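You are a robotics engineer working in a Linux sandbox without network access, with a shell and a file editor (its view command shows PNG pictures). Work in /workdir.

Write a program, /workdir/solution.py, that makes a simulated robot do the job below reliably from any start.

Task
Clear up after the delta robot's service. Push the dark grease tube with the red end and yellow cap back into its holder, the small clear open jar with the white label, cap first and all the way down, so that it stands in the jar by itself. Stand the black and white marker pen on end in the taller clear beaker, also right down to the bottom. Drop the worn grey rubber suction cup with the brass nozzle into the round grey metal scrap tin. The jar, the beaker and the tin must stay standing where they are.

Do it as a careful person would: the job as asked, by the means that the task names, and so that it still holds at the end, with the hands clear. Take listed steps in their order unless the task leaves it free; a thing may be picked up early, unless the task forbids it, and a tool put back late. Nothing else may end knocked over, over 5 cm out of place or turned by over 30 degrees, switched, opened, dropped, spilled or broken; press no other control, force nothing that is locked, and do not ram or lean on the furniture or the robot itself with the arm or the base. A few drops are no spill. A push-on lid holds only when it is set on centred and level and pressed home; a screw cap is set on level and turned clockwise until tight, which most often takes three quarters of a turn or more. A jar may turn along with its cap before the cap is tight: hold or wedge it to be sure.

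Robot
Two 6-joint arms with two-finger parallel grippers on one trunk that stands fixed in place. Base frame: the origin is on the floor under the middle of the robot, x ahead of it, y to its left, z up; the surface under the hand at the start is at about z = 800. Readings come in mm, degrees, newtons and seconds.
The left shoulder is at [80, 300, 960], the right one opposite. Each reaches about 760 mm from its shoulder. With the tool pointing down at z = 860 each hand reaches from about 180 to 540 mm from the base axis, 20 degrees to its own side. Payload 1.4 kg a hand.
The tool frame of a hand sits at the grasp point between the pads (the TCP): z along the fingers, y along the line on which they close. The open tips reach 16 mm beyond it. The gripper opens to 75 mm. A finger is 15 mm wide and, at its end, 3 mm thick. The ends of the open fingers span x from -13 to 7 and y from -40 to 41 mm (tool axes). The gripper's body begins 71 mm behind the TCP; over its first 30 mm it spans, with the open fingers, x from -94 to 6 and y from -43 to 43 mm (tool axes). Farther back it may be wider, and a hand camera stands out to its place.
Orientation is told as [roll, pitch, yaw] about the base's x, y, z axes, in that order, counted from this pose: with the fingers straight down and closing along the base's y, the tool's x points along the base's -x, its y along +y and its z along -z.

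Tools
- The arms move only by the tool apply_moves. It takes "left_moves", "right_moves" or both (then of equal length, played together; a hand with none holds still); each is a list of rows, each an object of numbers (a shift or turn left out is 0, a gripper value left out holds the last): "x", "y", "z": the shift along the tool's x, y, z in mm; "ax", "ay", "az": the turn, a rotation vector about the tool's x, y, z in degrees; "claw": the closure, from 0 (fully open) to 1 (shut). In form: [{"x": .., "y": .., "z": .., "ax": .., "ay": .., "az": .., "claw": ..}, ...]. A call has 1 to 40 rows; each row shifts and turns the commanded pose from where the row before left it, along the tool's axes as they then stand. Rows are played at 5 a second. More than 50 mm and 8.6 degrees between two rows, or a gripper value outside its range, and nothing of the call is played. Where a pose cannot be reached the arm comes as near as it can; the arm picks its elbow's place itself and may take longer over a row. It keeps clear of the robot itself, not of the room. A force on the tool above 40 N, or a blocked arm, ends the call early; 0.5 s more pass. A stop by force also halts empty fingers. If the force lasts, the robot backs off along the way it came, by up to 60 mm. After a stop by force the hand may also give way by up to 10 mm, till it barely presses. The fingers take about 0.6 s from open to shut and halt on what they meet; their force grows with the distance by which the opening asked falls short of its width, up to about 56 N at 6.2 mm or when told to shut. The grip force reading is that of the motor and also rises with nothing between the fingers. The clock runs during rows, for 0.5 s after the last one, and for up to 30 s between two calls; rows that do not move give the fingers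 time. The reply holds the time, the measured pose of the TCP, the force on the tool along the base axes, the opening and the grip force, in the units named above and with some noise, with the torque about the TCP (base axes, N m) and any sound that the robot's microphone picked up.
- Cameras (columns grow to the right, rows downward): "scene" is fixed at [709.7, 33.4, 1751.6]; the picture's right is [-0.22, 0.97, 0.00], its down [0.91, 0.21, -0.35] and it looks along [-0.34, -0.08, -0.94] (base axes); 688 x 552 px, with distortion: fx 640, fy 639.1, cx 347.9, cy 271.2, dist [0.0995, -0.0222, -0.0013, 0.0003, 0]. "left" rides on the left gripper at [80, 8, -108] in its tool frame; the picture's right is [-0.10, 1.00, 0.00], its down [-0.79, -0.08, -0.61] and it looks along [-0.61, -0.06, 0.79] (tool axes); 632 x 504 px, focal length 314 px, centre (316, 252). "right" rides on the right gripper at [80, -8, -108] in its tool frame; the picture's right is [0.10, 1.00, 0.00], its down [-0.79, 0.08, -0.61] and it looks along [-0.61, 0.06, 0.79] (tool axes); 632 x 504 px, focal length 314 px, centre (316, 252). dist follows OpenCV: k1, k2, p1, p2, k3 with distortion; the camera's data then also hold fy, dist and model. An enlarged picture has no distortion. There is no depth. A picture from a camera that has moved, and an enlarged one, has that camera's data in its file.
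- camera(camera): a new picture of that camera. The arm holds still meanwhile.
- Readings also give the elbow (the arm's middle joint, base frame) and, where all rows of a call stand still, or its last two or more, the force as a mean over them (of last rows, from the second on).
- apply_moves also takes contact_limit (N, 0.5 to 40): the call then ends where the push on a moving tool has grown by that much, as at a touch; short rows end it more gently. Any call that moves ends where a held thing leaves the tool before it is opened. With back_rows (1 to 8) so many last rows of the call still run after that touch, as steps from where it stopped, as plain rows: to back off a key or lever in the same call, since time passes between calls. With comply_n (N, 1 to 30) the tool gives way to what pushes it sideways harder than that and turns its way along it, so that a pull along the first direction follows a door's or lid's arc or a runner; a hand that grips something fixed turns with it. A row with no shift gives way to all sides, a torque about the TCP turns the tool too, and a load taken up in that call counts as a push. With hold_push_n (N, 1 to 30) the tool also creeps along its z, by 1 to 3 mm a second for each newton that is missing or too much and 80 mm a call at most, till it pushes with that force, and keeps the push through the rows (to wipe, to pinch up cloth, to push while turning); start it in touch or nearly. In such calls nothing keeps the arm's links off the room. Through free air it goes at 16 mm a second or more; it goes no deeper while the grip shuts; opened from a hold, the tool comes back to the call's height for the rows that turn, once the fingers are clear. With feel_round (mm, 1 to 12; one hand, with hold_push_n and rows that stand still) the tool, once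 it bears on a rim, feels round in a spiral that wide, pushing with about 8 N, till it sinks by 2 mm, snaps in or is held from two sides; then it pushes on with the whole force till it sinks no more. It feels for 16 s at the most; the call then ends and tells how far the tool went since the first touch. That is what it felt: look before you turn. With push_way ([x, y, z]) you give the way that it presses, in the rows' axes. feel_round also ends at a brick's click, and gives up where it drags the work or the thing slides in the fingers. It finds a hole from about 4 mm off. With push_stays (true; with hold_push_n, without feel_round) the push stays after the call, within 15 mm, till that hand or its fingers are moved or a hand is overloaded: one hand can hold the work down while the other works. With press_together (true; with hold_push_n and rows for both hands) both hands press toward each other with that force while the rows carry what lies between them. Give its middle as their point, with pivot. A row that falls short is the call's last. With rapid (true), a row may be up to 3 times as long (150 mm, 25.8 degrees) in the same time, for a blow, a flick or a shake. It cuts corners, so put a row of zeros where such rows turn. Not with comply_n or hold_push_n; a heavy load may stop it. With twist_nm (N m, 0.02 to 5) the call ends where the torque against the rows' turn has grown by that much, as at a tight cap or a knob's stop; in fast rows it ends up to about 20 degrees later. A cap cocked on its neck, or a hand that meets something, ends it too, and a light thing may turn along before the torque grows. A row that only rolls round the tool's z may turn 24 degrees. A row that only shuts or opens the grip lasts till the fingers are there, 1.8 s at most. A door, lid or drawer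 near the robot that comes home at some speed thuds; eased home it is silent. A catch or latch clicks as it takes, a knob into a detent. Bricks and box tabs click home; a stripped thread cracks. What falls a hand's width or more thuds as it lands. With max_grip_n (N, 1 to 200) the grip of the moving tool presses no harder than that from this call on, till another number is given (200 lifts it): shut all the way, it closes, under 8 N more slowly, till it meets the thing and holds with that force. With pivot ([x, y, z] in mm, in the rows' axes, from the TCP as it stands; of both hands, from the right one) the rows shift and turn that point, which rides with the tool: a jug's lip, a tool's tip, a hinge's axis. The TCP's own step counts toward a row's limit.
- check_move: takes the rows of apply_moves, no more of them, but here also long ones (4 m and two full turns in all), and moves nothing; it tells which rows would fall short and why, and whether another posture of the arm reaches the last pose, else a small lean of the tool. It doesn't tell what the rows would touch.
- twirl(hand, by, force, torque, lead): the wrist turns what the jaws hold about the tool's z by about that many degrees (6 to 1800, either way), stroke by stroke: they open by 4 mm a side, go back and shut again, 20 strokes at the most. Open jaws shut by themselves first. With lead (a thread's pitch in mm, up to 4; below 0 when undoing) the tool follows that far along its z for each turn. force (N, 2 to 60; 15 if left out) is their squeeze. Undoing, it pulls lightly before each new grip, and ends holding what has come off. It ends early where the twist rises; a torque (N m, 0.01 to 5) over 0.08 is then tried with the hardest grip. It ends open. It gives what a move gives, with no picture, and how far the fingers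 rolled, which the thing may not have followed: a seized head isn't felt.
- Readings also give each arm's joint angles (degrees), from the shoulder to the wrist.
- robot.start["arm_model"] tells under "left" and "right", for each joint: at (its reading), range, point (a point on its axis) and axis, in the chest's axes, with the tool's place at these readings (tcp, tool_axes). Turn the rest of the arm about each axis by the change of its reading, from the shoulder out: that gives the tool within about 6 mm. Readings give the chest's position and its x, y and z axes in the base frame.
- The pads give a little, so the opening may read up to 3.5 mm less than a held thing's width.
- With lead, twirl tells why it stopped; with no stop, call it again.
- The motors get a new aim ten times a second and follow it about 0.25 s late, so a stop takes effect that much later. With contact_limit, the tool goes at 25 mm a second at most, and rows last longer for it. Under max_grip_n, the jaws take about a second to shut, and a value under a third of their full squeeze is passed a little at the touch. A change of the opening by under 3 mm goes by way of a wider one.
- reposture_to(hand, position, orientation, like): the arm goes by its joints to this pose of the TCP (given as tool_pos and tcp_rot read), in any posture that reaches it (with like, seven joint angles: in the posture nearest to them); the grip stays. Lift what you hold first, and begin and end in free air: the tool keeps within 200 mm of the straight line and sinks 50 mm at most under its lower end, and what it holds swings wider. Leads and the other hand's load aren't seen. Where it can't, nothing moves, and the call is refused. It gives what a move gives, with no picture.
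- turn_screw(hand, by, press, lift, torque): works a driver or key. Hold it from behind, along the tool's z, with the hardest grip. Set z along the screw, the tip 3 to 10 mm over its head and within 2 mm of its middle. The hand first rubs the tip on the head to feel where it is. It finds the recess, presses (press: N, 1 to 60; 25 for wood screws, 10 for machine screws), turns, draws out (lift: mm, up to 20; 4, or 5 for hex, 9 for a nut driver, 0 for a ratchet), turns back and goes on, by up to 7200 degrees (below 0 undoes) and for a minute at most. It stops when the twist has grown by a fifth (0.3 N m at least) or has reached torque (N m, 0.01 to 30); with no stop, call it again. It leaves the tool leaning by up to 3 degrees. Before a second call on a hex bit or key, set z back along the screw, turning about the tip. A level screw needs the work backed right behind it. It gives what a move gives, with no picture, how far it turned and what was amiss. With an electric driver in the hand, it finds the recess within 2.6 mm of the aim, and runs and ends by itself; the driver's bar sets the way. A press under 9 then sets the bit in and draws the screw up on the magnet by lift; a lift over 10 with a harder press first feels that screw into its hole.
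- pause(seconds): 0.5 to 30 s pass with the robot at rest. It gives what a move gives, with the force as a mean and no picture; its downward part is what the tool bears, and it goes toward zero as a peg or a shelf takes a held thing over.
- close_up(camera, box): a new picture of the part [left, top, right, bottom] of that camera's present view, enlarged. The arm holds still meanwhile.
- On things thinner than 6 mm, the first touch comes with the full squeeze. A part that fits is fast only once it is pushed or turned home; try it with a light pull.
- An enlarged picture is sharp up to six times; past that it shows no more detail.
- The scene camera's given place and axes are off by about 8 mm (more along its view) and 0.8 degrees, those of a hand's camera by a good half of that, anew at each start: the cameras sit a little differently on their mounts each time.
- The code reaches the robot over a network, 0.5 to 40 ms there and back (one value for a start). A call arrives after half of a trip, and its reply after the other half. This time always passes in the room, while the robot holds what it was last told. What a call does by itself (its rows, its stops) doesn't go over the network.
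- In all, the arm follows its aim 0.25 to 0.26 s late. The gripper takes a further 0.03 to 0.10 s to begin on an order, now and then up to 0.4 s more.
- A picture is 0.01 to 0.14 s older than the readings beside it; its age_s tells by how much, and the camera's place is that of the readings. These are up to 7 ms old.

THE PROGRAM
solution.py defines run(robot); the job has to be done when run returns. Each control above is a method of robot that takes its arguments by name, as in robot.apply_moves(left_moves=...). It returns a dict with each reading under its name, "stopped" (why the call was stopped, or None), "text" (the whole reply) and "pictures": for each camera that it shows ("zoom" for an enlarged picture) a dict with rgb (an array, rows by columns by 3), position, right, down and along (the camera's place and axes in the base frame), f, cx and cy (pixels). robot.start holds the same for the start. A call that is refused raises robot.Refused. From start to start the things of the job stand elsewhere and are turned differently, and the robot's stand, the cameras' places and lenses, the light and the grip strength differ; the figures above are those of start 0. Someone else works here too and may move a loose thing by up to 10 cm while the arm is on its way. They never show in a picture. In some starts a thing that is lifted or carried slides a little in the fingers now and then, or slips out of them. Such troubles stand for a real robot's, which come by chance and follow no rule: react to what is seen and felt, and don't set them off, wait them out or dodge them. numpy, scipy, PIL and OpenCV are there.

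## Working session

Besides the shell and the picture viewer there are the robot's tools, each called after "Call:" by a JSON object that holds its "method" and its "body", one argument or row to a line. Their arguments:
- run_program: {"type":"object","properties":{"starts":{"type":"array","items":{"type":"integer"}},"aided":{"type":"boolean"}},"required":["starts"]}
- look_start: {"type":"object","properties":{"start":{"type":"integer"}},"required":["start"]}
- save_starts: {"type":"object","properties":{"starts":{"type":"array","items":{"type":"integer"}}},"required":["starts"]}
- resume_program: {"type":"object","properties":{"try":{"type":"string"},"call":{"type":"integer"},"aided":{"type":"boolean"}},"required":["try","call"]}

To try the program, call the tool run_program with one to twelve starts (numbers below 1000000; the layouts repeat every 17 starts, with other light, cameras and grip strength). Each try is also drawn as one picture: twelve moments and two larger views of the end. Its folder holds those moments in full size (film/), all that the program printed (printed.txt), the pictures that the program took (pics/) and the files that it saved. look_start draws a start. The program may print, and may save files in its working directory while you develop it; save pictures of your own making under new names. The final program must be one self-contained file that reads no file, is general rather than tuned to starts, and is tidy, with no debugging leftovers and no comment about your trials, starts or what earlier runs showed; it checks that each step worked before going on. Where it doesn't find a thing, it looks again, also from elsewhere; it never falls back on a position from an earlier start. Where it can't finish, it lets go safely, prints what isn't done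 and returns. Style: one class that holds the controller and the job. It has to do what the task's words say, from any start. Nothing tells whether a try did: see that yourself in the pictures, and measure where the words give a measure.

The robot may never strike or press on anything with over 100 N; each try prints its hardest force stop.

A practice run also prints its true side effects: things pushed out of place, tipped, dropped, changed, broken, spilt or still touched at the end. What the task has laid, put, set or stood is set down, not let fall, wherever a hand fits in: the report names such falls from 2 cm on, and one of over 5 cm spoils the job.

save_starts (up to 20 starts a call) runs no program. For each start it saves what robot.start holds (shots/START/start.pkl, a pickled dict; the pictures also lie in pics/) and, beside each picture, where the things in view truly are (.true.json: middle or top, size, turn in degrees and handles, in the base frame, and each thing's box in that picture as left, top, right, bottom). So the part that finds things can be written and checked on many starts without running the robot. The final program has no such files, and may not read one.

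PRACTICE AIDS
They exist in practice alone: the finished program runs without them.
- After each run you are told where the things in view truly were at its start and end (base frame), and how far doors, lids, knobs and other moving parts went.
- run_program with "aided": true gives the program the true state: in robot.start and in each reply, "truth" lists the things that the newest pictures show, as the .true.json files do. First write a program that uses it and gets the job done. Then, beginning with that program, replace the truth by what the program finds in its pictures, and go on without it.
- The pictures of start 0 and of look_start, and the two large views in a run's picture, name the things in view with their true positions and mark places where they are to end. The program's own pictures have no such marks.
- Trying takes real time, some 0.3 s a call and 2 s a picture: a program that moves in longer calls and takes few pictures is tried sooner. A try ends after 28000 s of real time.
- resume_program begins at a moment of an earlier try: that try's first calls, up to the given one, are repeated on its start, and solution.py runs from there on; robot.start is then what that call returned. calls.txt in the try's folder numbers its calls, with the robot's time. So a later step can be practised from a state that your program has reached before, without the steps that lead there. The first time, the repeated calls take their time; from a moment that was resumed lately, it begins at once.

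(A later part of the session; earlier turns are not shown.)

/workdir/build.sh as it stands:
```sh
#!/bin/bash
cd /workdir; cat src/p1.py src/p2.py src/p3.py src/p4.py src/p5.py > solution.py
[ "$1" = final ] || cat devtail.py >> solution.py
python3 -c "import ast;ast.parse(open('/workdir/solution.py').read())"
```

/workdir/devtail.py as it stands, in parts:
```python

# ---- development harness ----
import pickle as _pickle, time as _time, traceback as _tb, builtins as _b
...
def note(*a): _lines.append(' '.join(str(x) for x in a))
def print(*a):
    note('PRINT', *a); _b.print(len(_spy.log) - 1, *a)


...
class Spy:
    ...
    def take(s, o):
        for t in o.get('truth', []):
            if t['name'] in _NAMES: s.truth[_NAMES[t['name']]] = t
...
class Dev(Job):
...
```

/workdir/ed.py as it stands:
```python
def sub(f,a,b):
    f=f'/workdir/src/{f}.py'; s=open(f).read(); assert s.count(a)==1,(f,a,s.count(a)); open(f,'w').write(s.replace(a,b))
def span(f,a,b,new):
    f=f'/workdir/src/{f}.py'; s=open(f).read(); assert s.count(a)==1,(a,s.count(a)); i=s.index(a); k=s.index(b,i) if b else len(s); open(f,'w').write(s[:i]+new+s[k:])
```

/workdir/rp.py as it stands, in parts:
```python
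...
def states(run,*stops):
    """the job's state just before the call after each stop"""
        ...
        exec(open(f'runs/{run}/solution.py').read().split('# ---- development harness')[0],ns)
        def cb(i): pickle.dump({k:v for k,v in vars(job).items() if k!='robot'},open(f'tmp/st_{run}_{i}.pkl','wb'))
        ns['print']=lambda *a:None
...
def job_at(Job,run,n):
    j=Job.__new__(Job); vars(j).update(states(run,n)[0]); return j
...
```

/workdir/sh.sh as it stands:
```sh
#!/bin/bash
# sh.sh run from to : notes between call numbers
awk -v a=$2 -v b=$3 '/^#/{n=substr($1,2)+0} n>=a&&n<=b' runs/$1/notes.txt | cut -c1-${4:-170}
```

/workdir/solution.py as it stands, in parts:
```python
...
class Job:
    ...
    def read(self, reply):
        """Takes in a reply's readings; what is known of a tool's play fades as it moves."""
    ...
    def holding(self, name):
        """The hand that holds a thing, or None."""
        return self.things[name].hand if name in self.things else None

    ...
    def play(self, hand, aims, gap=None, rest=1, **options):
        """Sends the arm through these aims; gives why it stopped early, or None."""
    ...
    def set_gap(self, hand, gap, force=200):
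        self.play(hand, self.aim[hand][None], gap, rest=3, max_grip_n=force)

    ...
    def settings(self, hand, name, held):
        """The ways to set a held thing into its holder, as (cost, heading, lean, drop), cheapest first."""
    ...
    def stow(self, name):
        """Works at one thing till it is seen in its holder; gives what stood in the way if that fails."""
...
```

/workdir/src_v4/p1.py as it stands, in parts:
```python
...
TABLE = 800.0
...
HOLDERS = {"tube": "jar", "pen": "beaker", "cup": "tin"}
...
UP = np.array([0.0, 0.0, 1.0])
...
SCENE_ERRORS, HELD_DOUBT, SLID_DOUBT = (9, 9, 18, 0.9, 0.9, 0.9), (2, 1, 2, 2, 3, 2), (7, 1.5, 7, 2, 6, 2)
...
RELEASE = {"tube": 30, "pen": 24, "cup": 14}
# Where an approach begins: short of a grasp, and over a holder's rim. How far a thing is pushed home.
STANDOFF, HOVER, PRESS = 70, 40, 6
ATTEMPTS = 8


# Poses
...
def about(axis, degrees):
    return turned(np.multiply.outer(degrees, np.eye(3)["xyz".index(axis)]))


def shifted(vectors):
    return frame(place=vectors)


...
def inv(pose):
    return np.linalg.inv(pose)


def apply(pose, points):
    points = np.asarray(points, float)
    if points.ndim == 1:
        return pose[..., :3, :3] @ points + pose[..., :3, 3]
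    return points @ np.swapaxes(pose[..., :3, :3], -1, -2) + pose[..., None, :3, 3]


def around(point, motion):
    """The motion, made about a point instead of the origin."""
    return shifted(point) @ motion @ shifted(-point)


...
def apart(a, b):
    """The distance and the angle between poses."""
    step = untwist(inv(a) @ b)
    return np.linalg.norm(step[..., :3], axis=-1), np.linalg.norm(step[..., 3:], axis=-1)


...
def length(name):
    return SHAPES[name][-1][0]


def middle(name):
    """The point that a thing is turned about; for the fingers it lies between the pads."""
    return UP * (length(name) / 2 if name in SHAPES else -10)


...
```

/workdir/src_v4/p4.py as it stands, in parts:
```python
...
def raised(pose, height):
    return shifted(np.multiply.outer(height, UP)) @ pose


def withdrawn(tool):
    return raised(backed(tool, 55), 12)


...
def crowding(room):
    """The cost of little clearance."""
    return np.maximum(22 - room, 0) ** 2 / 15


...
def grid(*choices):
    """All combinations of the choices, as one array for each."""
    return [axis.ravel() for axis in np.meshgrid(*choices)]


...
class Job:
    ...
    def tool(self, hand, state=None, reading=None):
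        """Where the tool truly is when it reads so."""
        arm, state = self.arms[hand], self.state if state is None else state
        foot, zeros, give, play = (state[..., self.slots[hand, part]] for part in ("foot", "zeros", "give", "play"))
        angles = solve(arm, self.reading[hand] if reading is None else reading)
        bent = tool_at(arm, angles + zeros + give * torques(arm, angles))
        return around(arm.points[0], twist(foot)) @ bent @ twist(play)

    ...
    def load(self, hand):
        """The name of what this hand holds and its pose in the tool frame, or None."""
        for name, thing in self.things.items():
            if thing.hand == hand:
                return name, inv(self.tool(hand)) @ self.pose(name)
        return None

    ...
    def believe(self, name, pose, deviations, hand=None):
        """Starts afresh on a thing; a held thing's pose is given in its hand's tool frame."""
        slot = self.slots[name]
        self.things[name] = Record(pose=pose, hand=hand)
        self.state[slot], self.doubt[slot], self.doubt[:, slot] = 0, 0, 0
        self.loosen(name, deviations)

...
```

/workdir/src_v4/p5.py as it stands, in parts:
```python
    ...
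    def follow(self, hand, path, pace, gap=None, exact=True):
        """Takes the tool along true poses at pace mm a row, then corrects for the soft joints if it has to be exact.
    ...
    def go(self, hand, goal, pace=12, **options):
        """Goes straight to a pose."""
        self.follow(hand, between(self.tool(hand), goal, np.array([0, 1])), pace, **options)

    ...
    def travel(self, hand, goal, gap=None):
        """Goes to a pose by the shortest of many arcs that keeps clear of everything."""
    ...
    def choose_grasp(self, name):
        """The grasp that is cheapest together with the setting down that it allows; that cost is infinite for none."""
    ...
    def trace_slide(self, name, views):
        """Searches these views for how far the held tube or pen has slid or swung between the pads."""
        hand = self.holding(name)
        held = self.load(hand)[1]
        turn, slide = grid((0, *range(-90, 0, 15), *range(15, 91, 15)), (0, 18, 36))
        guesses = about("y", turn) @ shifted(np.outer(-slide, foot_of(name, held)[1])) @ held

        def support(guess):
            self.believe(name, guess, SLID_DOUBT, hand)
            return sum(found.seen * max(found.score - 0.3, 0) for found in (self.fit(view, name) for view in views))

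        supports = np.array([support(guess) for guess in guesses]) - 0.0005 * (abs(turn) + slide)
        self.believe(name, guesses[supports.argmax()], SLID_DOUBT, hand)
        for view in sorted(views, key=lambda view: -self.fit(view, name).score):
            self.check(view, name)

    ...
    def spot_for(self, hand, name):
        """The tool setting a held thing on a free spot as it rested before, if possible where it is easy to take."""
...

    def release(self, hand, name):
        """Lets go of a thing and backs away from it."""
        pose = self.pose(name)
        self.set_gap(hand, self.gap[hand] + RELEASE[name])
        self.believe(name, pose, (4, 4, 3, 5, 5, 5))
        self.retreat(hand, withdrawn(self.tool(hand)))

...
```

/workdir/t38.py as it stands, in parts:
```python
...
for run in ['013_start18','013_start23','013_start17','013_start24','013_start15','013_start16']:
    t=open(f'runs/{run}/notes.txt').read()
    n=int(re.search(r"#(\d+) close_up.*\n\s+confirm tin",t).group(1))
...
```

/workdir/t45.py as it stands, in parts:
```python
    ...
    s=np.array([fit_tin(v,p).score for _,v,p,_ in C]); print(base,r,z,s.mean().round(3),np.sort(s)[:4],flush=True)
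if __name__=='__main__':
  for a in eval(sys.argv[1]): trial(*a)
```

View /workdir/tmp/m.png

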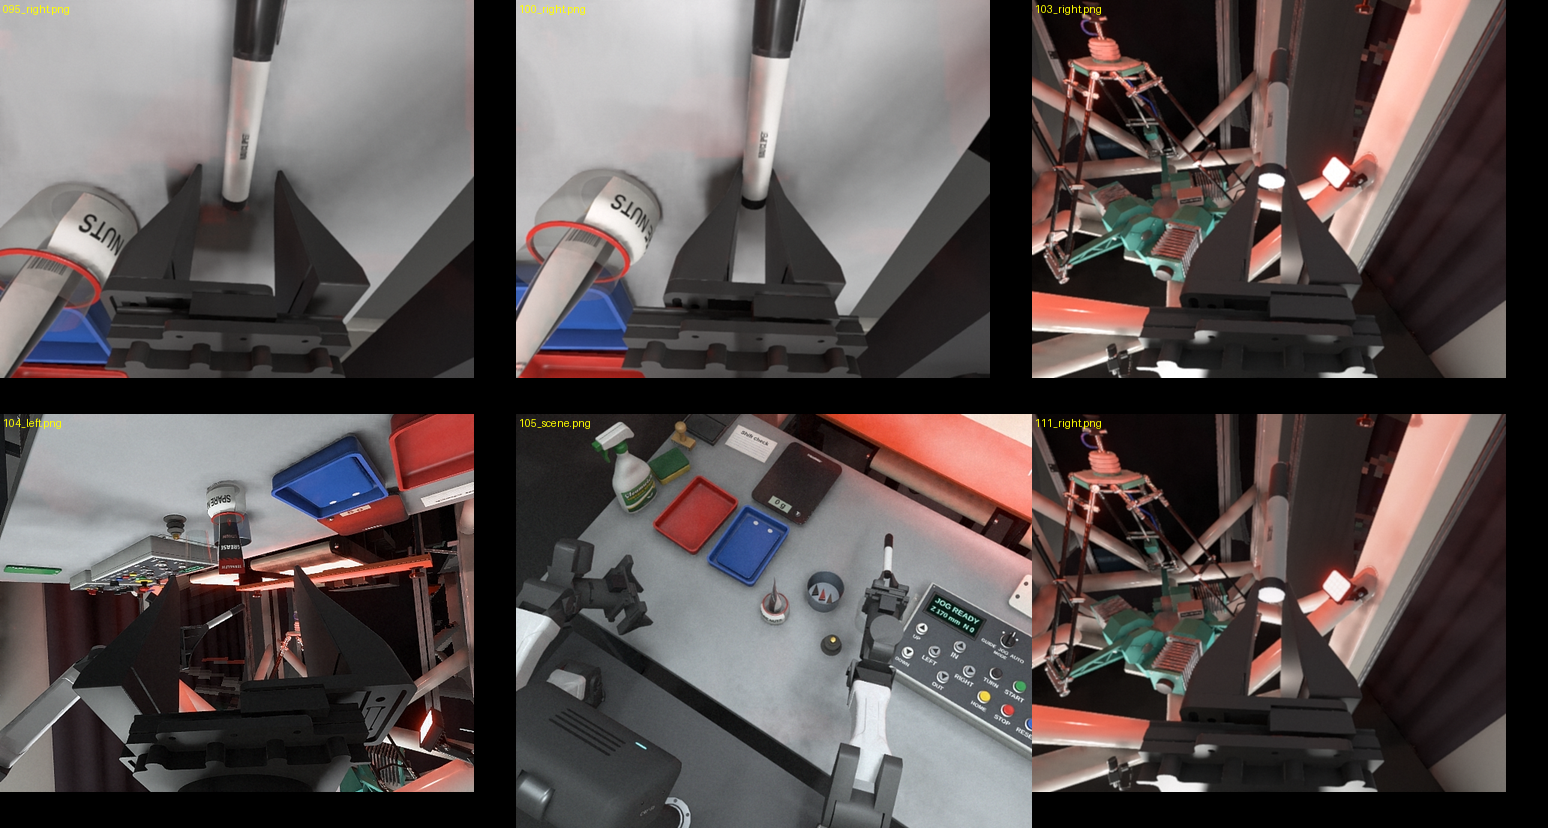

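```bash
cd /workdir && cat ed.py && grep -n "spot_for\|taken_from\|put_down" src/*.py devtail.py *.py | grep -v "^solution\|^final" | head -30; python3 - <<'E'
import pickle
s=pickle.load(open('shots/0/start.pkl','rb'))
print(s['arm_model']['right']['range'])
E
```

```text
def sub(f,a,b):
    f=f'/workdir/src/{f}.py'; s=open(f).read(); assert s.count(a)==1,(f,a,s.count(a)); open(f,'w').write(s.replace(a,b))
def span(f,a,b,new):
    f=f'/workdir/src/{f}.py'; s=open(f).read(); assert s.count(a)==1,(a,s.count(a)); i=s.index(a); k=s.index(b,i) if b else len(s); open(f,'w').write(s[:i]+new+s[k:])
src/p4.py:163:        self.things, self.taken_from, self.put_away = {}, {}, set()
src/p5.py:285:        tool, self.taken_from[name], self.last_gap[hand] = self.tool(hand), self.pose(name), self.gap[hand]
src/p5.py:336:            self.put_down(hand, name)
src/p5.py:358:    def spot_for(self, hand, name):
src/p5.py:360:        held, before = self.load(hand)[1], self.taken_from[name]
src/p5.py:376:    def put_down(self, hand, name):
src/p5.py:378:        tool = self.spot_for(hand, name)
src/p5.py:435:                self.put_down(self.holding(name), name)
devtail.py:59:    def put_down(s, hand, name):
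devtail.py:60:        print('PUTDOWN', name); super().put_down(hand, name)
devtail.py:59:    def put_down(s, hand, name):
devtail.py:60:        print('PUTDOWN', name); super().put_down(hand, name)
e4.py:87:sub('p5','''        self.taken_from[name] = self.pose(name)
e4.py:90:''','''        tool, self.taken_from[name], self.grip[hand] = self.tool(hand), self.pose(name), self.gap[hand]
e4.py:127:        ways =''','''    def spot_for''','''        self.check_load(hand, name)
e4.py:131:            self.put_down(hand, name)
e4.py:155:            self.travel(hand, raised(self.taken_from[carried] @ inv(held), 130))
[[-148.0, 173.0], [-88.0, 118.0], [0.0, 0.0], [2.0, 175.0], [-88.0, 88.0], [2.0, 178.0], [-118.0, 118.0]]
```

```bash
cd /workdir && cat > e_sw.py <<'E'
from ed import *
span('p5','    def spot_for(','    def release(','''    def ways_down(self, hand, name, swing):
        """The tool's ways to free spots on which its load rests as it did before, and how the load is then held.

        With a swing, the load's far end stays on the table while the hand sinks, which turns it between the pads.
        """
        held, before, gap = self.load(hand)[1], self.taken_from[name], self.gap[hand]
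        hold = np.clip(inv(held)[2, 3], 5, length(name) - 5)
        helds = around(apply(held, UP * hold), about("y", np.linspace(0, swing, 5))) @ held
        far_ends = apply(helds, UP * length(name) * (hold < length(name) / 2))
        x, y, turn, roll = grid(np.arange(370, 531, 40), np.arange(-240, 281, 40), np.arange(0, 360, 30), (0, 180))
        rest = shifted(apply(before, middle(name)) * [-1, -1, 0]) @ before
        tools = shifted(np.c_[x, y, 0 * x]) @ about("z", turn) @ rest @ about("z", roll) @ inv(helds[-1])
        tools = raised(tools, np.clip(TABLE - apply(tools, UP * 16)[:, 2], 0, 20))
        ways = tools[:, None] @ shifted(far_ends[-1] - far_ends)
        room = np.min([self.room(hand, raised(ways[:, 0], 25), gap, (name, held)),
                       self.room(hand, raised(tools, 25), gap, (name, helds[-1])),
                       *self.room(hand, np.stack([tools, withdrawn(tools)]), gap + RELEASE[name])], 0)
        order = np.argsort(crowding(room) + 0.02 * np.add(*apart(self.tool(hand), tools)))
        possible = (room > 3) & (ways[:, 0, 2, 3] >= tools[:, 2, 3])
        return ways[order[possible[order]]][:60:3], helds[-1]

    def put_down(self, hand, name):
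        """Sets a held thing back on the table, if possible where it is easy to take."""
        for swing in SWINGS:
            ways, held = self.ways_down(hand, name, swing)
            if len(ways):
                break
        else:
            raise RuntimeError(f"there is no free spot for the {name}")
        carried, costs = self.load(hand)[1], []
        for way in ways if HOLDERS[name] in self.things else ():
            self.believe(name, way[-1] @ held, np.ones(6))
            costs.append(self.choose_grasp(name)[0])
        self.believe(name, carried, HELD_DOUBT, hand)
        way = ways[np.argmin(costs or 0)]
        self.travel(hand, raised(way[0], 35))
        self.follow(hand, np.r_[self.tool(hand)[None], raised(way, np.linspace(8, 2, len(way)))], pace=8)
        self.believe(name, held, HELD_DOUBT, hand)
        self.go(hand, raised(self.tool(hand), -PRESS / 2), pace=4, exact=False)
        self.release(hand, name)

''')
sub('p5','''        turn, slide = grid((0, *range(-90, 0, 15), *range(15, 91, 15)), (0, 18, 36))''','''        turn, slide = grid(SWINGS, (0, 18, 36))''')
sub('p1','''STANDOFF, HOVER, PRESS = 70, 40, 6
''','''STANDOFF, HOVER, PRESS = 70, 40, 6
# The angles by which a thing may swing between the pads, the least first.
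SWINGS = sorted(range(-90, 91, 15), key=abs)
''')
E
python3 e_sw.py && ./build.sh && awk 'length>120' src/*.py
```

```text
(no output)
```

Call:
{"method": "run_program", "body": {
  "starts": [2048],
  "aided": true
}}

```text
start 2048: the program ran to its end; ended at 164 s after 141 calls; force stops 0; side effects: none; picture: runs/025_start2048/film.png
truly, at the start (base frame, mm): grease tube middle [420.0, 250.0, 875.0], turned -90.0 degrees; nut jar middle [480.0, 120.0, 834.0], turned -90.0 degrees; worn suction cup middle [478.0, -81.0, 823.0], turned 115.0 degrees; scrap tin middle [579.0, 2.0, 830.0], turned -174.0 degrees; marker pen middle [370.0, -20.0, 809.0], turned -90.0 degrees; water beaker middle [577.0, -124.0, 850.0], turned -123.0 degrees; out key middle [530.0, -335.0, 867.0], slid to -0.0 (shut 0.0, open 4.0); down key middle [538.0, -242.0, 867.0], slid to -0.0 (shut 0.0, open 4.0); jog-left key middle [574.0, -292.0, 867.0], slid to -0.0 (shut 0.0, open 4.0); home key middle [538.0, -430.0, 867.0], slid to -0.0 (shut 0.0, open 4.0); jog-right key middle [574.0, -378.0, 867.0], slid to -0.0 (shut 0.0, open 4.0); up key middle [608.0, -242.0, 867.0], slid to -0.0 (shut 0.0, open 4.0); cycle stop key middle [538.0, -485.0, 867.0], slid to -0.0 (shut 0.0, open 4.0); turn key middle [602.0, -430.0, 867.0], slid to -0.0 (shut 0.0, open 4.0); start key middle [602.0, -485.0, 867.0], slid to -0.0 (shut 0.0, open 4.0); reset key middle [538.0, -540.0, 867.0], slid to -0.0 (shut 0.0, open 4.0)
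truly, at the end (base frame, mm): grease tube middle [482.0, 122.0, 879.0], turned -132.0 degrees; nut jar middle [480.0, 120.0, 834.0], turned -90.0 degrees; worn suction cup middle [595.0, 7.0, 836.0], turned 143.0 degrees; scrap tin middle [579.0, 2.0, 830.0], turned -174.0 degrees; marker pen middle [577.0, -123.0, 871.0], turned 15.0 degrees; water beaker middle [577.0, -124.0, 850.0], turned -123.0 degrees; out key middle [530.0, -335.0, 867.0], slid to -0.0 (shut 0.0, open 4.0); down key middle [538.0, -242.0, 867.0], slid to -0.0 (shut 0.0, open 4.0); home key middle [538.0, -430.0, 867.0], slid to -0.0 (shut 0.0, open 4.0); jog-left key middle [574.0, -292.0, 867.0], slid to -0.0 (shut 0.0, open 4.0); jog-right key middle [574.0, -378.0, 867.0], slid to -0.0 (shut 0.0, open 4.0); cycle stop key middle [538.0, -485.0, 867.0], slid to -0.0 (shut 0.0, open 4.0); spray bottle trigger middle [514.0, 566.0, 1025.0], turned to -0.0 degrees (shut 0.0, open 20.0); sample tile middle [590.0, 235.0, 809.0], turned -89.0 degrees; up key middle [608.0, -242.0, 867.0], slid to -0.0 (shut 0.0, open 4.0); blue tile tray middle [590.0, 235.0, 815.0], turned -88.0 degrees
truly, parts that move: out key slides from 0 (shut) to 4 (open) mm: -0 at the start, -0 to -0 on the way, -0 at the end; down key slides from 0 (shut) to 4 (open) mm: -0 at the start, -0 to -0 on the way, -0 at the end; jog-left key slides from 0 (shut) to 4 (open) mm: -0 at the start, -0 to -0 on the way, -0 at the end; home key slides from 0 (shut) to 4 (open) mm: -0 at the start, -0 to -0 on the way, -0 at the end; jog-right key slides from 0 (shut) to 4 (open) mm: -0 at the start, -0 to -0 on the way, -0 at the end; up key slides from 0 (shut) to 4 (open) mm: -0 at the start, -0 to -0 on the way, -0 at the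 end; cycle stop key slides from 0 (shut) to 4 (open) mm: -0 at the start, -0 to -0 on the way, -0 at the end; turn key slides from 0 (shut) to 4 (open) mm: -0 at the start, -0 to -0 on the way, -0 at the end
calls 142 cpu 30
```

```bash
cd /workdir && grep -n "GRASP\|HELD\|RELEASE\|INSIDE" runs/025_start2048/notes.txt | cut -c1-200; grep -n "^#\(6[5-9]\|7[0-9]\|8[0-9]\) " runs/025_start2048/notes.txt | cut -c1-150; ls *.py | tr '\n' ' '
```

```text
39:GRASP tube {'cost': 15.2, 'hand': 'right', 'heading': 91.0, 'pitch': 60.0, 'roll': 0.0, 'hold': 105.0, 'gap': 43.0} [[ 1. 50.  0.  0.]] err [-1.8 11.1  0. ] tilt 0/0
69:     HELD tube [ 0.5  0.3 -0.8] 103
74:     HELD tube [ 0.5  0.2 -0.9] 103
89:     HELD tube [ 0.6  0.4 -1.1] 104
102:     HELD tube [ 0.9  0.5 -1.5] 105
118:RELEASE tube err [-0.2 11.3  3.2] tilt 1/0 truth [482.0, 121.0, 879.0] holder err [-0.6  9.9  0. ] tilt 0/0
132:INSIDE tube True err [-1.1  9.2  0.2] tilt 0/0
139:GRASP pen {'cost': 13.5, 'hand': 'right', 'heading': 90.9, 'pitch': 0.0, 'roll': 0.0, 'hold': 117.0, 'gap': 48.0} [[ 3.9 20.   0.   0. ]] err [ 1.8  7.4 -0.1] tilt 90/0
172:     HELD pen [-0.   0.1  7.5] 117
177:     HELD pen [-0.1  0.2  7.3] 117
192:     HELD pen [-0.1  0.3  7.5] 117
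208:     HELD pen [-0.2  0.3  7.3] 117
224:RELEASE pen err [ 4.5  9.4 -1.1] tilt 0/91 truth [576.0, -124.0, 872.0] holder err [ 3.7  9.2 -0.3] tilt 0/0
237:INSIDE pen True err [4.6 7.8 0.6] tilt 0/90
243:GRASP cup {'cost': 14.0, 'hand': 'right', 'heading': 15.0, 'pitch': 40.0, 'roll': 0.0, 'hold': 30.0, 'gap': 74.0} [[ 14.4  20.  -70.   46. ]] err [2.2 7.9 0. ] tilt 0/0
272:     HELD cup [ 1.4  0.3 -1.1] 31
277:     HELD cup [ 1.7  0.3 -1.3] 31
293:     HELD cup [ 1.6  0.3 -1.3] 31
306:     HELD cup [ 1.8  0.3 -1.4] 31
318:RELEASE cup err [0.6 8.8 0.9] tilt 22/20 truth [581.0, 4.0, 879.0] holder err [ 3.  10.6  0.1] tilt 0/0
329:INSIDE cup True err [-13.    5.6  -8.9] tilt 0/27
336:INSIDE tube True err [-1.1  9.   0.3] tilt 0/0
343:INSIDE pen True err [4.9 7.7 0.6] tilt 0/90
349:INSIDE cup True err [-13.    5.6  -8.9] tilt 0/27
158:#65 move right 2 rows t 77.0 pos [371.5  26.8 819.1] F [-3.1 -3.   0.5] gap 48.0 0.2  
159:#66 move right 2 rows t 77.9 pos [371.7  26.8 819.1] F [-4.5 -4.5  0.9] gap 48.0 0.0  
161:#67 camera {'camera': 'right'}
164:#68 move right 3 rows t 79.3 pos [372.3  27.2 819.3] F [-6.9 -7.   0.7] gap 48.0 0.0  
166:#69 move right 4 rows t 81.5 pos [372.7  27.7 819.3] F [-1.  -0.3  1.7] gap 31.0 0.0  
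167:#70 move right 4 rows t 83.4 pos [373.9  28.2 819.3] F [-3.4 -3.8  0.3] gap 15.8 27.1  
168:#71 move right 5 rows t 84.9 pos [372.8  26.  840.8] F [ 1.6  2.5 -0.8] gap 15.8 26.9  
170:#72 camera {'camera': 'right'}
173:#73 move right 34 rows t 92.6 pos [ 573.4 -124.5 1056.5] F [1.2 1.1 1.6] gap 15.8 26.7  
175:#74 camera {'camera': 'right'}
180:#75 camera {'camera': 'left'}
183:#76 camera {'camera': 'scene'}
186:#77 move right 5 rows t 94.9 pos [ 573.3 -126.7 1032.2] F [-0.3  0.3  1.1] gap 15.8 27.8  
188:#78 move right 4 rows t 96.2 pos [ 572.4 -127.1 1021.3] F [-0.1  1.3  2.4] gap 15.8 27.1  
190:#79 camera {'camera': 'right'}
195:#80 camera {'camera': 'left'}
198:#81 camera {'camera': 'scene'}
201:#82 move right 7 rows t 98.9 pos [ 572.3 -127.7  986.5] F [0.1 0.4 1.9] gap 15.8 26.7  
202:#83 move right 2 rows t 99.8 pos [ 572.2 -127.4  986.5] F [-1.4 -0.6  1.1] gap 15.8 27.3  
203:#84 move right 2 rows t 100.7 pos [ 572.  -126.6  986.4] F [-2.2 -0.3  0.9] gap 15.8 27.4  
204:#85 move right 2 rows t 101.6 pos [ 572.4 -127.8  986.7] F [-1.5 -0.1  0.1] gap 15.8 27.1  
206:#86 camera {'camera': 'right'}
211:#87 camera {'camera': 'left'}
214:#88 camera {'camera': 'scene'}
217:#89 move right 11 rows t 105.0 pos [ 573.7 -127.2  924.1] F [0.1 0.1 2.3] gap 15.8 27.2  
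base.py cmp.py dev.py devtail.py drop.py e1.py e2.py e3.py e4.py e_sw.py ed.py final_v3.py final_v4.py kin.py lib.py mont.py rp.py solution.py t1.py t10.py t11.py t12.py t13.py t14.py t15.py t16.py t17.py t18.py t19.py t2.py t20.py t21.py t22.py t23.py t3.py t30.py t31.py t32.py t33.py t34.py t35.py t36.py t37.py t38.py t39.py t4.py t40.py t41.py t42.py t43.py t44.py t45.py t46.py t5.py t6.py t7.py t8.py t8b.py t9.py tc.py tf.py tg.py tk.py tp.py vis.py 
```

```bash
cd /workdir && cat > mkres.py <<'E'
import rp,pickle,base64,zlib,os
st,=rp.states('025_start2048',72)
for v in st['lenses'].values(): v.rgb=None
blob=base64.b64encode(zlib.compress(pickle.dumps(st))).decode()
os.system('./build.sh')
open('solution.py','a').write(f'''

def run(robot):
    global _spy
    import base64, zlib
    _spy = Spy(robot)
    j = Dev.__new__(Dev); vars(j).update(_pickle.loads(zlib.decompress(base64.b64decode("{blob}"))))
    j.robot = _spy; j.troubles = RuntimeError, np.linalg.LinAlgError, robot.Refused
    j.read(robot.start); j.aim = dict(j.reading)
    for n in ('jar', 'tube'): j.things[n].pose = shifted([-3, -38, 0]) @ j.things[n].pose
    try:
        for n in ('pen', 'cup', 'tube', 'pen'): print(n, j.stow(n))
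    except Exception:
        note(_tb.format_exc()); _b.print(_tb.format_exc()[-900:])
    open('notes.txt', 'w').write('\\n'.join(_lines))
''')
print(len(blob))
E
sed -i "s/if k!='robot'}/if k not in ('robot','troubles')}/" rp.py; python3 mkres.py
```

```text
128844
```

Call:
{"method": "resume_program", "body": {
  "try": "024_start2048",
  "call": 89,
  "aided": true
}}

```text
start 2048: the program ran to its end; ended at 264 s after 107 calls; force stops 0; side effects: none; picture: runs/026_start2048/film.png
truly, at the start (base frame, mm): grease tube middle [420.0, 250.0, 875.0], turned -90.0 degrees; nut jar middle [480.0, 120.0, 834.0], turned -90.0 degrees; worn suction cup middle [478.0, -81.0, 823.0], turned 115.0 degrees; scrap tin middle [579.0, 2.0, 830.0], turned -174.0 degrees; marker pen middle [370.0, -20.0, 809.0], turned -90.0 degrees; water beaker middle [577.0, -124.0, 850.0], turned -123.0 degrees; out key middle [530.0, -335.0, 867.0], slid to -0.0 (shut 0.0, open 4.0); down key middle [538.0, -242.0, 867.0], slid to -0.0 (shut 0.0, open 4.0); jog-left key middle [574.0, -292.0, 867.0], slid to -0.0 (shut 0.0, open 4.0); home key middle [538.0, -430.0, 867.0], slid to -0.0 (shut 0.0, open 4.0); jog-right key middle [574.0, -378.0, 867.0], slid to -0.0 (shut 0.0, open 4.0); up key middle [608.0, -242.0, 867.0], slid to -0.0 (shut 0.0, open 4.0); cycle stop key middle [538.0, -485.0, 867.0], slid to -0.0 (shut 0.0, open 4.0); turn key middle [602.0, -430.0, 867.0], slid to -0.0 (shut 0.0, open 4.0); start key middle [602.0, -485.0, 867.0], slid to -0.0 (shut 0.0, open 4.0); reset key middle [538.0, -540.0, 867.0], slid to -0.0 (shut 0.0, open 4.0)
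truly, at the end (base frame, mm): grease tube middle [477.0, 82.0, 879.0], turned -140.0 degrees; nut jar middle [477.0, 82.0, 834.0], turned -87.0 degrees; worn suction cup middle [597.0, 7.0, 838.0], turned 125.0 degrees; scrap tin middle [580.0, 2.0, 830.0], turned -174.0 degrees; marker pen middle [579.0, -123.0, 871.0], turned 51.0 degrees; water beaker middle [577.0, -124.0, 850.0], turned -123.0 degrees; out key middle [530.0, -335.0, 867.0], slid to -0.0 (shut 0.0, open 4.0); down key middle [538.0, -242.0, 867.0], slid to -0.0 (shut 0.0, open 4.0); home key middle [538.0, -430.0, 867.0], slid to -0.0 (shut 0.0, open 4.0); jog-left key middle [574.0, -292.0, 867.0], slid to -0.0 (shut 0.0, open 4.0); jog-right key middle [574.0, -378.0, 867.0], slid to -0.0 (shut 0.0, open 4.0); cycle stop key middle [538.0, -485.0, 867.0], slid to -0.0 (shut 0.0, open 4.0); up key middle [608.0, -242.0, 867.0], slid to -0.0 (shut 0.0, open 4.0); spray bottle trigger middle [514.0, 566.0, 1025.0], turned to -0.0 degrees (shut 0.0, open 20.0); sample tile middle [590.0, 235.0, 809.0], turned -89.0 degrees; blue tile tray middle [590.0, 235.0, 815.0], turned -88.0 degrees
truly, parts that move: out key slides from 0 (shut) to 4 (open) mm: -0 at the start, -0 to -0 on the way, -0 at the end; down key slides from 0 (shut) to 4 (open) mm: -0 at the start, -0 to -0 on the way, -0 at the end; jog-left key slides from 0 (shut) to 4 (open) mm: -0 at the start, -0 to -0 on the way, -0 at the end; home key slides from 0 (shut) to 4 (open) mm: -0 at the start, -0 to -0 on the way, -0 at the end; jog-right key slides from 0 (shut) to 4 (open) mm: -0 at the start, -0 to -0 on the way, -0 at the end; up key slides from 0 (shut) to 4 (open) mm: -0 at the start, -0 to -0 on the way, -0 at the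 end; cycle stop key slides from 0 (shut) to 4 (open) mm: -0 at the start, -0 to -0 on the way, -0 at the end; turn key slides from 0 (shut) to 4 (open) mm: -0 at the start, -0 to -0 on the way, -0 at the end
5 SLIDE pen [ 13.9   0.4  22.7  -1.3 -67.6   2.1] err [4.4 7.9 1.7] tilt 68/136
5 PUTDOWN pen
14 TROUBLE the pen cannot be brought into the beaker as it was held
61 pen None
103 cup None
105 tube None
107 pen None
```

```bash
cd /workdir && ./sh.sh 026_start2048 0 24 200; ls runs/026_start2048/pics | head -20 | tr '\n' ' '
```

```text
#1 move right 3 rows t 116.0 pos [ 574.1 -124.4 1056.7] F [-0.7  0.9  0.6] gap 15.6 26.3  
     reached right off [ 1.   0.  -0.1  0.   0.  -0. ] lead [-1.  -0.   0.1 -0.  -0.   0. ]
#2 camera {'camera': 'scene'}
     check scene there jar 0.67/0.90 jar+ 0.68/0.90 err [0.1 9.  0. ] tilt 0/0
     check scene there tin 0.76/1.00 tin+ 0.76/1.00 err [3.2 9.9 0.1] tilt 0/0
     check scene there cup 0.79/1.00 cup+ 0.78/1.00 err [2.3 7.5 0. ] tilt 0/0
     check scene hidden beaker+ 0.08/0.22 err [ 3.7  8.4 -0.3] tilt 0/0
#3 camera {'camera': 'right'}
     check right gone pen 0.03/0.53 pen+ 0.16/0.71 err [-54.1 -16.9 -22.2] tilt 0/136
#4 camera {'camera': 'left'}
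#5 camera {'camera': 'scene'}
     check scene there .86 pen 0.63/0.74 pen 0.82/0.71 pen 0.82/0.71 pen+ 0.83/0.73 err [10.9  8.8 -9.5] tilt 67/136
     check right there pen 0.68/0.87 pen+ 0.66/0.86 err [4.6 7.8 1.3] tilt 68/136
     check left there pen 0.66/0.71 pen+ 0.65/0.71 err [4.4 7.9 1.7] tilt 68/136
PRINT SLIDE pen [ 13.9   0.4  22.7  -1.3 -67.6   2.1] err [4.4 7.9 1.7] tilt 68/136
     HELD pen [-3.  -0.5  1.2] 143
PRINT PUTDOWN pen
#6 move right 40 rows t 139.8 pos [ 380.1 -157.7  941.5] F [ 0.6 -0.3  1. ] gap 15.6 25.8  
#7 move right 5 rows t 141.3 pos [ 383.7 -160.8  920.1] F [-1.3 -1.3  1.2] gap 15.6 25.7  
     reached right off [-0.5 -0.6  1.7  0.6 -0.8  1. ] lead [ 0.7 -0.  -1.7 -0.5  0.8 -1. ]
#8 move right 15 rows t 144.8 pos [ 375.6 -145.1  829.8] F [-0.3  0.7  2. ] gap 15.6 25.6  
#9 move right 2 rows t 145.7 pos [ 373.8 -146.5  823.8] F [1.8 2.4 1.4] gap 15.6 25.7  
#10 move right 2 rows t 146.7 pos [ 373.8 -146.8  823.8] F [0.8 0.8 1.3] gap 15.6 25.8  
#11 move right 2 rows t 147.6 pos [ 373.7 -147.6  823.8] F [ 1.3  1.5 -0.6] gap 15.6 25.3  
     reached right off [ 0.8 -0.   1.9 -0.   0.4 -0.1] lead [-3.9  4.2 -3.  -0.7 -2.1  0.1]
#12 move right 3 rows t 148.7 pos [ 373.6 -147.4  823.7] F [2.1 3.5 1.2] gap 15.6 25.2  
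     reached right off [ 1.6 -0.  -2.4  0.3  0.1 -0. ] lead [-5.6  4.2 -0.7 -1.  -2.1  0.1]
RELEASE pen err [2.3 8.8 0.4] tilt 91/36 truth [409.0, -210.0, 810.0] holder err [ 3.4  8.2 -0.3] tilt 0/0
#13 move right 4 rows t 150.6 pos [ 374.1 -147.8  824.8] F [ 0.5  0.7 -0.5] gap 39.6 0.1  
#14 move right 8 rows t 152.7 pos [ 350.8 -121.3  867.1] F [ 0.4 -0.4 -2.7] gap 39.6 0.1  
     reached right off [-8.6  6.2  9.  -1.5 -1.6 -0.3] lead [ 1.8 -1.6 -9.3  0.5 -0.4  0.5]
PRINT TROUBLE the pen cannot be brought into the beaker as it was held
#15 move right 8 rows t 154.8 pos [336.9 -91.1 922.1] F [ 0.9 -0.4 -2.5] gap 39.6 0.1  
     reached right off [-0.5 -2.1  0.6  0.   0.3 -0. ] lead [ 2.3  0.6 -9.9  0.5 -0.6  0.5]
#16 move right 25 rows t 160.4 pos [ 254.7 -287.3 1010.3] F [ 0.2 -2.4  1.9] gap 74.6 0.0  
     reached right off [ 2.2 -1.6  1.3  0.4 -0.4  0. ] lead [-2.2  1.6 -1.4 -0.4  0.4 -0. ]
#17 camera {'camera': 'scene'}
     check scene there jar 0.68/0.88 jar+ 0.68/0.90 err [0.  8.6 0. ] tilt 0/0
     check scene there tin 0.76/1.00 tin+ 0.76/1.00 err [2.8 9.3 0.1] tilt 0/0
     check scene there cup 0.79/1.00 cup+ 0.79/1.00 err [1.7 7.1 0. ] tilt 0/0
     check scene there pen 0.79/1.00 pen+ 0.79/1.00 err [2.8 7.3 0.5] tilt 91/36
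     check scene there beaker 0.85/1.00 beaker+ 0.85/1.00 err [ 3.   8.8 -0.3] tilt 0/0
GRASP pen {'cost': 12.7, 'hand': 'right', 'heading': 122.3, 'pitch': -20.0, 'roll': 0.0, 'hold': 117.0, 'gap': 48.0} [[ 0.5 20.   0.   0. ]] err [2.8 7.3 0.5] tilt 91/36
#18 move right 22 rows t 166.0 pos [ 371.2 -149.6  883.4] F [-1.6 -3.3  1.3] gap 47.8 0.0  
     reached right off [ 0.3  0.5  3.3  0.2 -0.4  0.6] lead [-0.2 -0.6 -3.4 -0.2  0.4 -0.7]
#19 camera {'camera': 'right'}
     learn right cup 0.79/1.00
     check right there pen 0.83/0.77 pen+ 0.82/0.77 err [ 3.   7.3 -0.2] tilt 90/36
#20 camera {'camera': 'right'}
     learn right cup 0.79/1.00
     check right there pen 0.83/0.77 pen+ 0.83/0.77 err [ 3.   7.3 -0.4] tilt 90/36
#21 move right 6 rows t 168.4 pos [ 379.6 -152.5  852.3] F [-0.6 -0.5  1.7] gap 47.8 0.0  
#22 move right 2 rows t 169.3 pos [ 376.2 -159.5  846.3] F [-0.4  0.   1.1] gap 47.8 0.0  
#23 move right 2 rows t 170.2 pos [ 375.6 -160.1  847.2] F [-2.8 -1.6 -0.9] gap 47.8 0.1  
#24 move right 2 rows t 171.1 pos [ 377.3 -159.9  847.3] F [-1.  -0.5 -1.1] gap 47.8 0.1  
     reached right off [ 0.2  0.8  1.7 -0.2  0.1 -0.1] lead [ 2.4 -2.  -4.7  0.1  0.2  0.2]
108_scene.json 108_scene.png 109_right.json 109_right.png 110_left.json 110_left.png 111_scene.json 111_scene.png 126_scene.json 126_scene.png 128_right.json 128_right.png 129_right.json 129_right.png 135_right.json 135_right.png 138_right.json 138_right.png 143_right.json 143_right.png 
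```

View /workdir/runs/026_start2048/film.png

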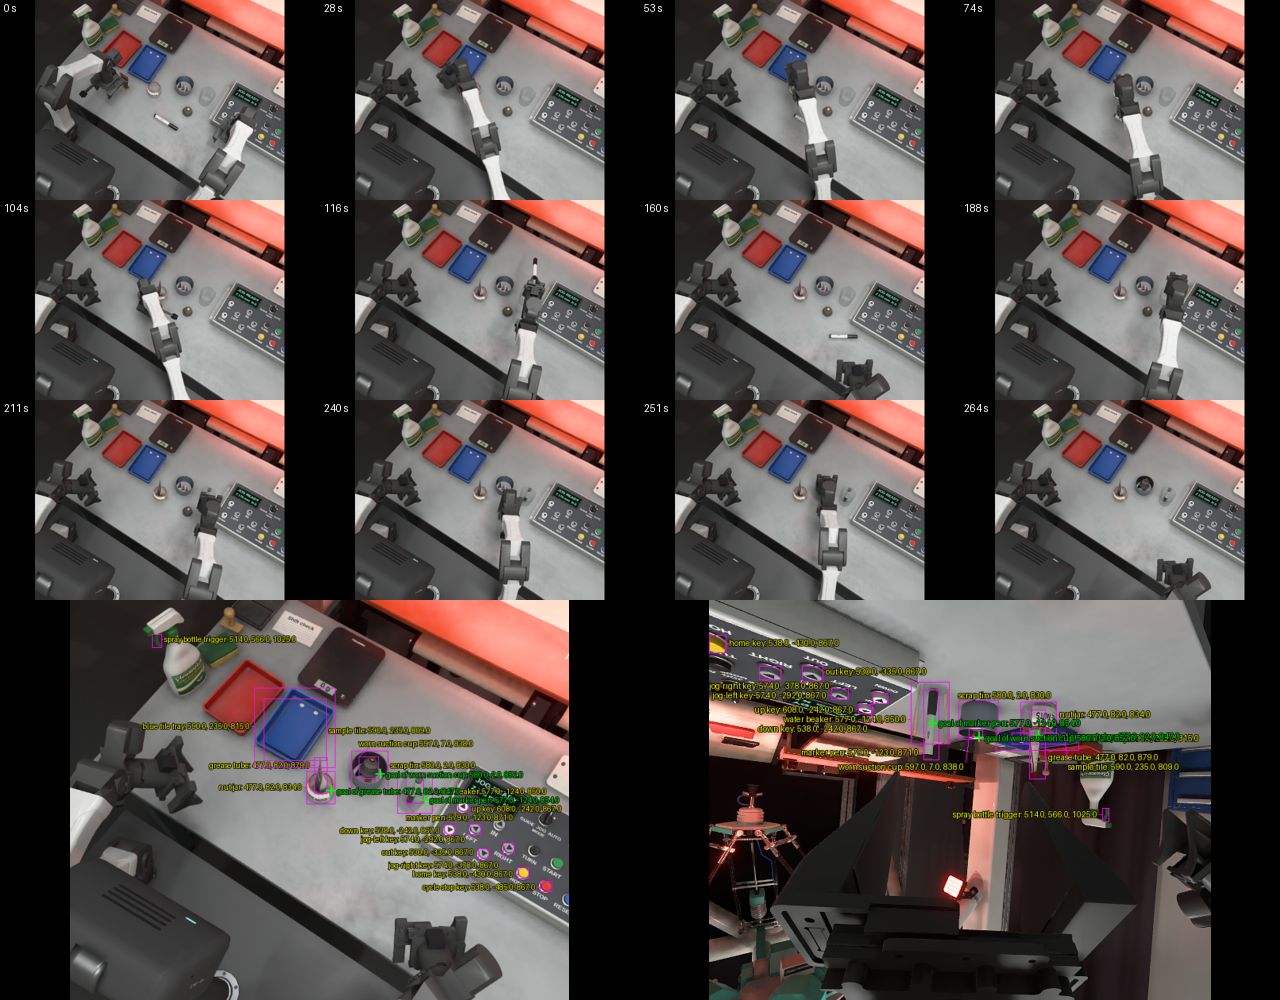

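```bash
cd /workdir && ./build.sh && cat > t50.py <<'E'
import sys,re,copy,time,glob,numpy as np,rp
from multiprocessing import Pool
ns={}; exec(open('solution.py').read().split('# ---- development harness')[0],ns); globals().update({k:v for k,v in ns.items() if not k.startswith('__')})
def one(run):
    t=open(f'runs/{run}/notes.txt').read(); out=[]
    for name in ('tube','pen'):
        i=t.index('HELD '+name); n=int(re.findall(r'#(\d+) ',t[:i])[-1])
        j0=rp.job_at(Job,run,n); hand=j0.holding(name); held=j0.load(hand)[1]
        cases=[(s,dz) for s in ((-90,-70,-50,-30,20) if name=='pen' else (-40,0,40)) for dz in (-15,0,12)]
        r=''
        for s,dz in cases:
            j=copy.deepcopy(j0)
            h=shifted([0,0,dz-(7 if name=='pen' else 0)])@around(apply(held,UP*inv(held)[2,3]),about('y',s))@held
            j.believe(name,h,HELD_DOUBT,hand)
            d='D' if j.settings(hand,name,h) else '-'
            for sw in SWINGS:
                w,_=j.ways_down(hand,name,sw)
                if len(w): r+=f' {d}{sw}({len(w)})'; break
            else: r+=f' {d}NONE'
        out.append(f'{run} {name}{r}')
    return out
if __name__=='__main__':
    runs=sorted(p.split('/')[1] for p in glob.glob('runs/023_*'))[:6]
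    with Pool(4) as p:
        for o in p.imap(one,runs): print('\n'.join(o),flush=True)
E
nproc; time OMP_NUM_THREADS=1 timeout 560 python3 t50.py
```

```text
2
023_start1032 tube -0(20) -0(20) -0(20) D0(20) D0(20) D0(20) D0(20) D0(20) D0(20)
023_start1032 pen --30(20) --30(20) --30(20) --60(20) --60(20) --60(20) -45(20) D45(20) D30(20) D15(20) D15(20) D15(20) D0(20) D0(20) D0(20)
023_start18 tube -0(20) -0(20) -0(20) D0(20) D0(20) D0(20) D0(20) D0(20) D0(20)
023_start18 pen --30(20) --30(20) --30(20) --60(20) --60(20) --60(20) D30(20) D30(20) D30(20) D15(20) D15(20) D0(20) D0(20) D0(20) D0(20)
023_start209 tube -0(20) -0(20) -0(20) D0(20) D0(20) D0(20) D0(20) D0(20) D0(20)
023_start209 pen --45(20) --45(20) --45(20) --60(20) --60(20) --60(20) -30(20) -30(20) D30(20) D15(20) D15(20) D0(20) D0(20) D0(20) D0(20)
023_start220 tube -0(20) -0(20) -0(20) D0(20) D0(20) D0(20) D0(20) D0(20) D0(20)
023_start220 pen --45(20) --45(20) --45(20) -45(18) D45(17) D45(17) D30(20) D30(20) D15(19) D15(20) D15(20) D0(20) D0(20) D0(20) D0(20)
023_start233 tube -0(20) -0(20) -0(20) D0(20) D0(20) D0(20) D0(20) D0(20) D0(20)
023_start233 pen --30(20) --30(20) --30(20) --60(20) --60(20) --60(20) -30(20) -30(20) D30(20) D15(20) D15(20) D15(20) D0(20) D0(20) D0(20)
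023_start245 tube D0(20) D0(20) D0(20) D0(20) D0(20) D0(20) D0(20) D0(20) D0(20)
023_start245 pen --30(20) --30(20) --15(20) --45(20) --45(20) --45(20) -45(20) -45(20) -45(20) D30(20) D30(20) D15(20) D0(20) D0(20) D0(20)
real	1m46.927s
user	3m22.557s
sys	0m2.352s
```

```bash
cd /workdir && ./build.sh && cat > fault.py <<'E'


_Dev = Dev
class Dev(_Dev):
    faulted = False
    def pick(s, name, g):
        super().pick(name, g)
        if name == 'pen' and not s.faulted:
            s.faulted = True; h = g.hand
            s.go(h, raised(s.tool(h), 120), exact=False)
            s.set_gap(h, 0, 1)
            for i in range(3):
                s.play(h, raised(s.aim[h], np.array([25., 0, 25, 0])), max_grip_n=1)
            s.set_gap(h, 0, 30)
            s.last_gap[h] = s.gap[h]
E
cat fault.py >> solution.py
```

```text
(no output)
```

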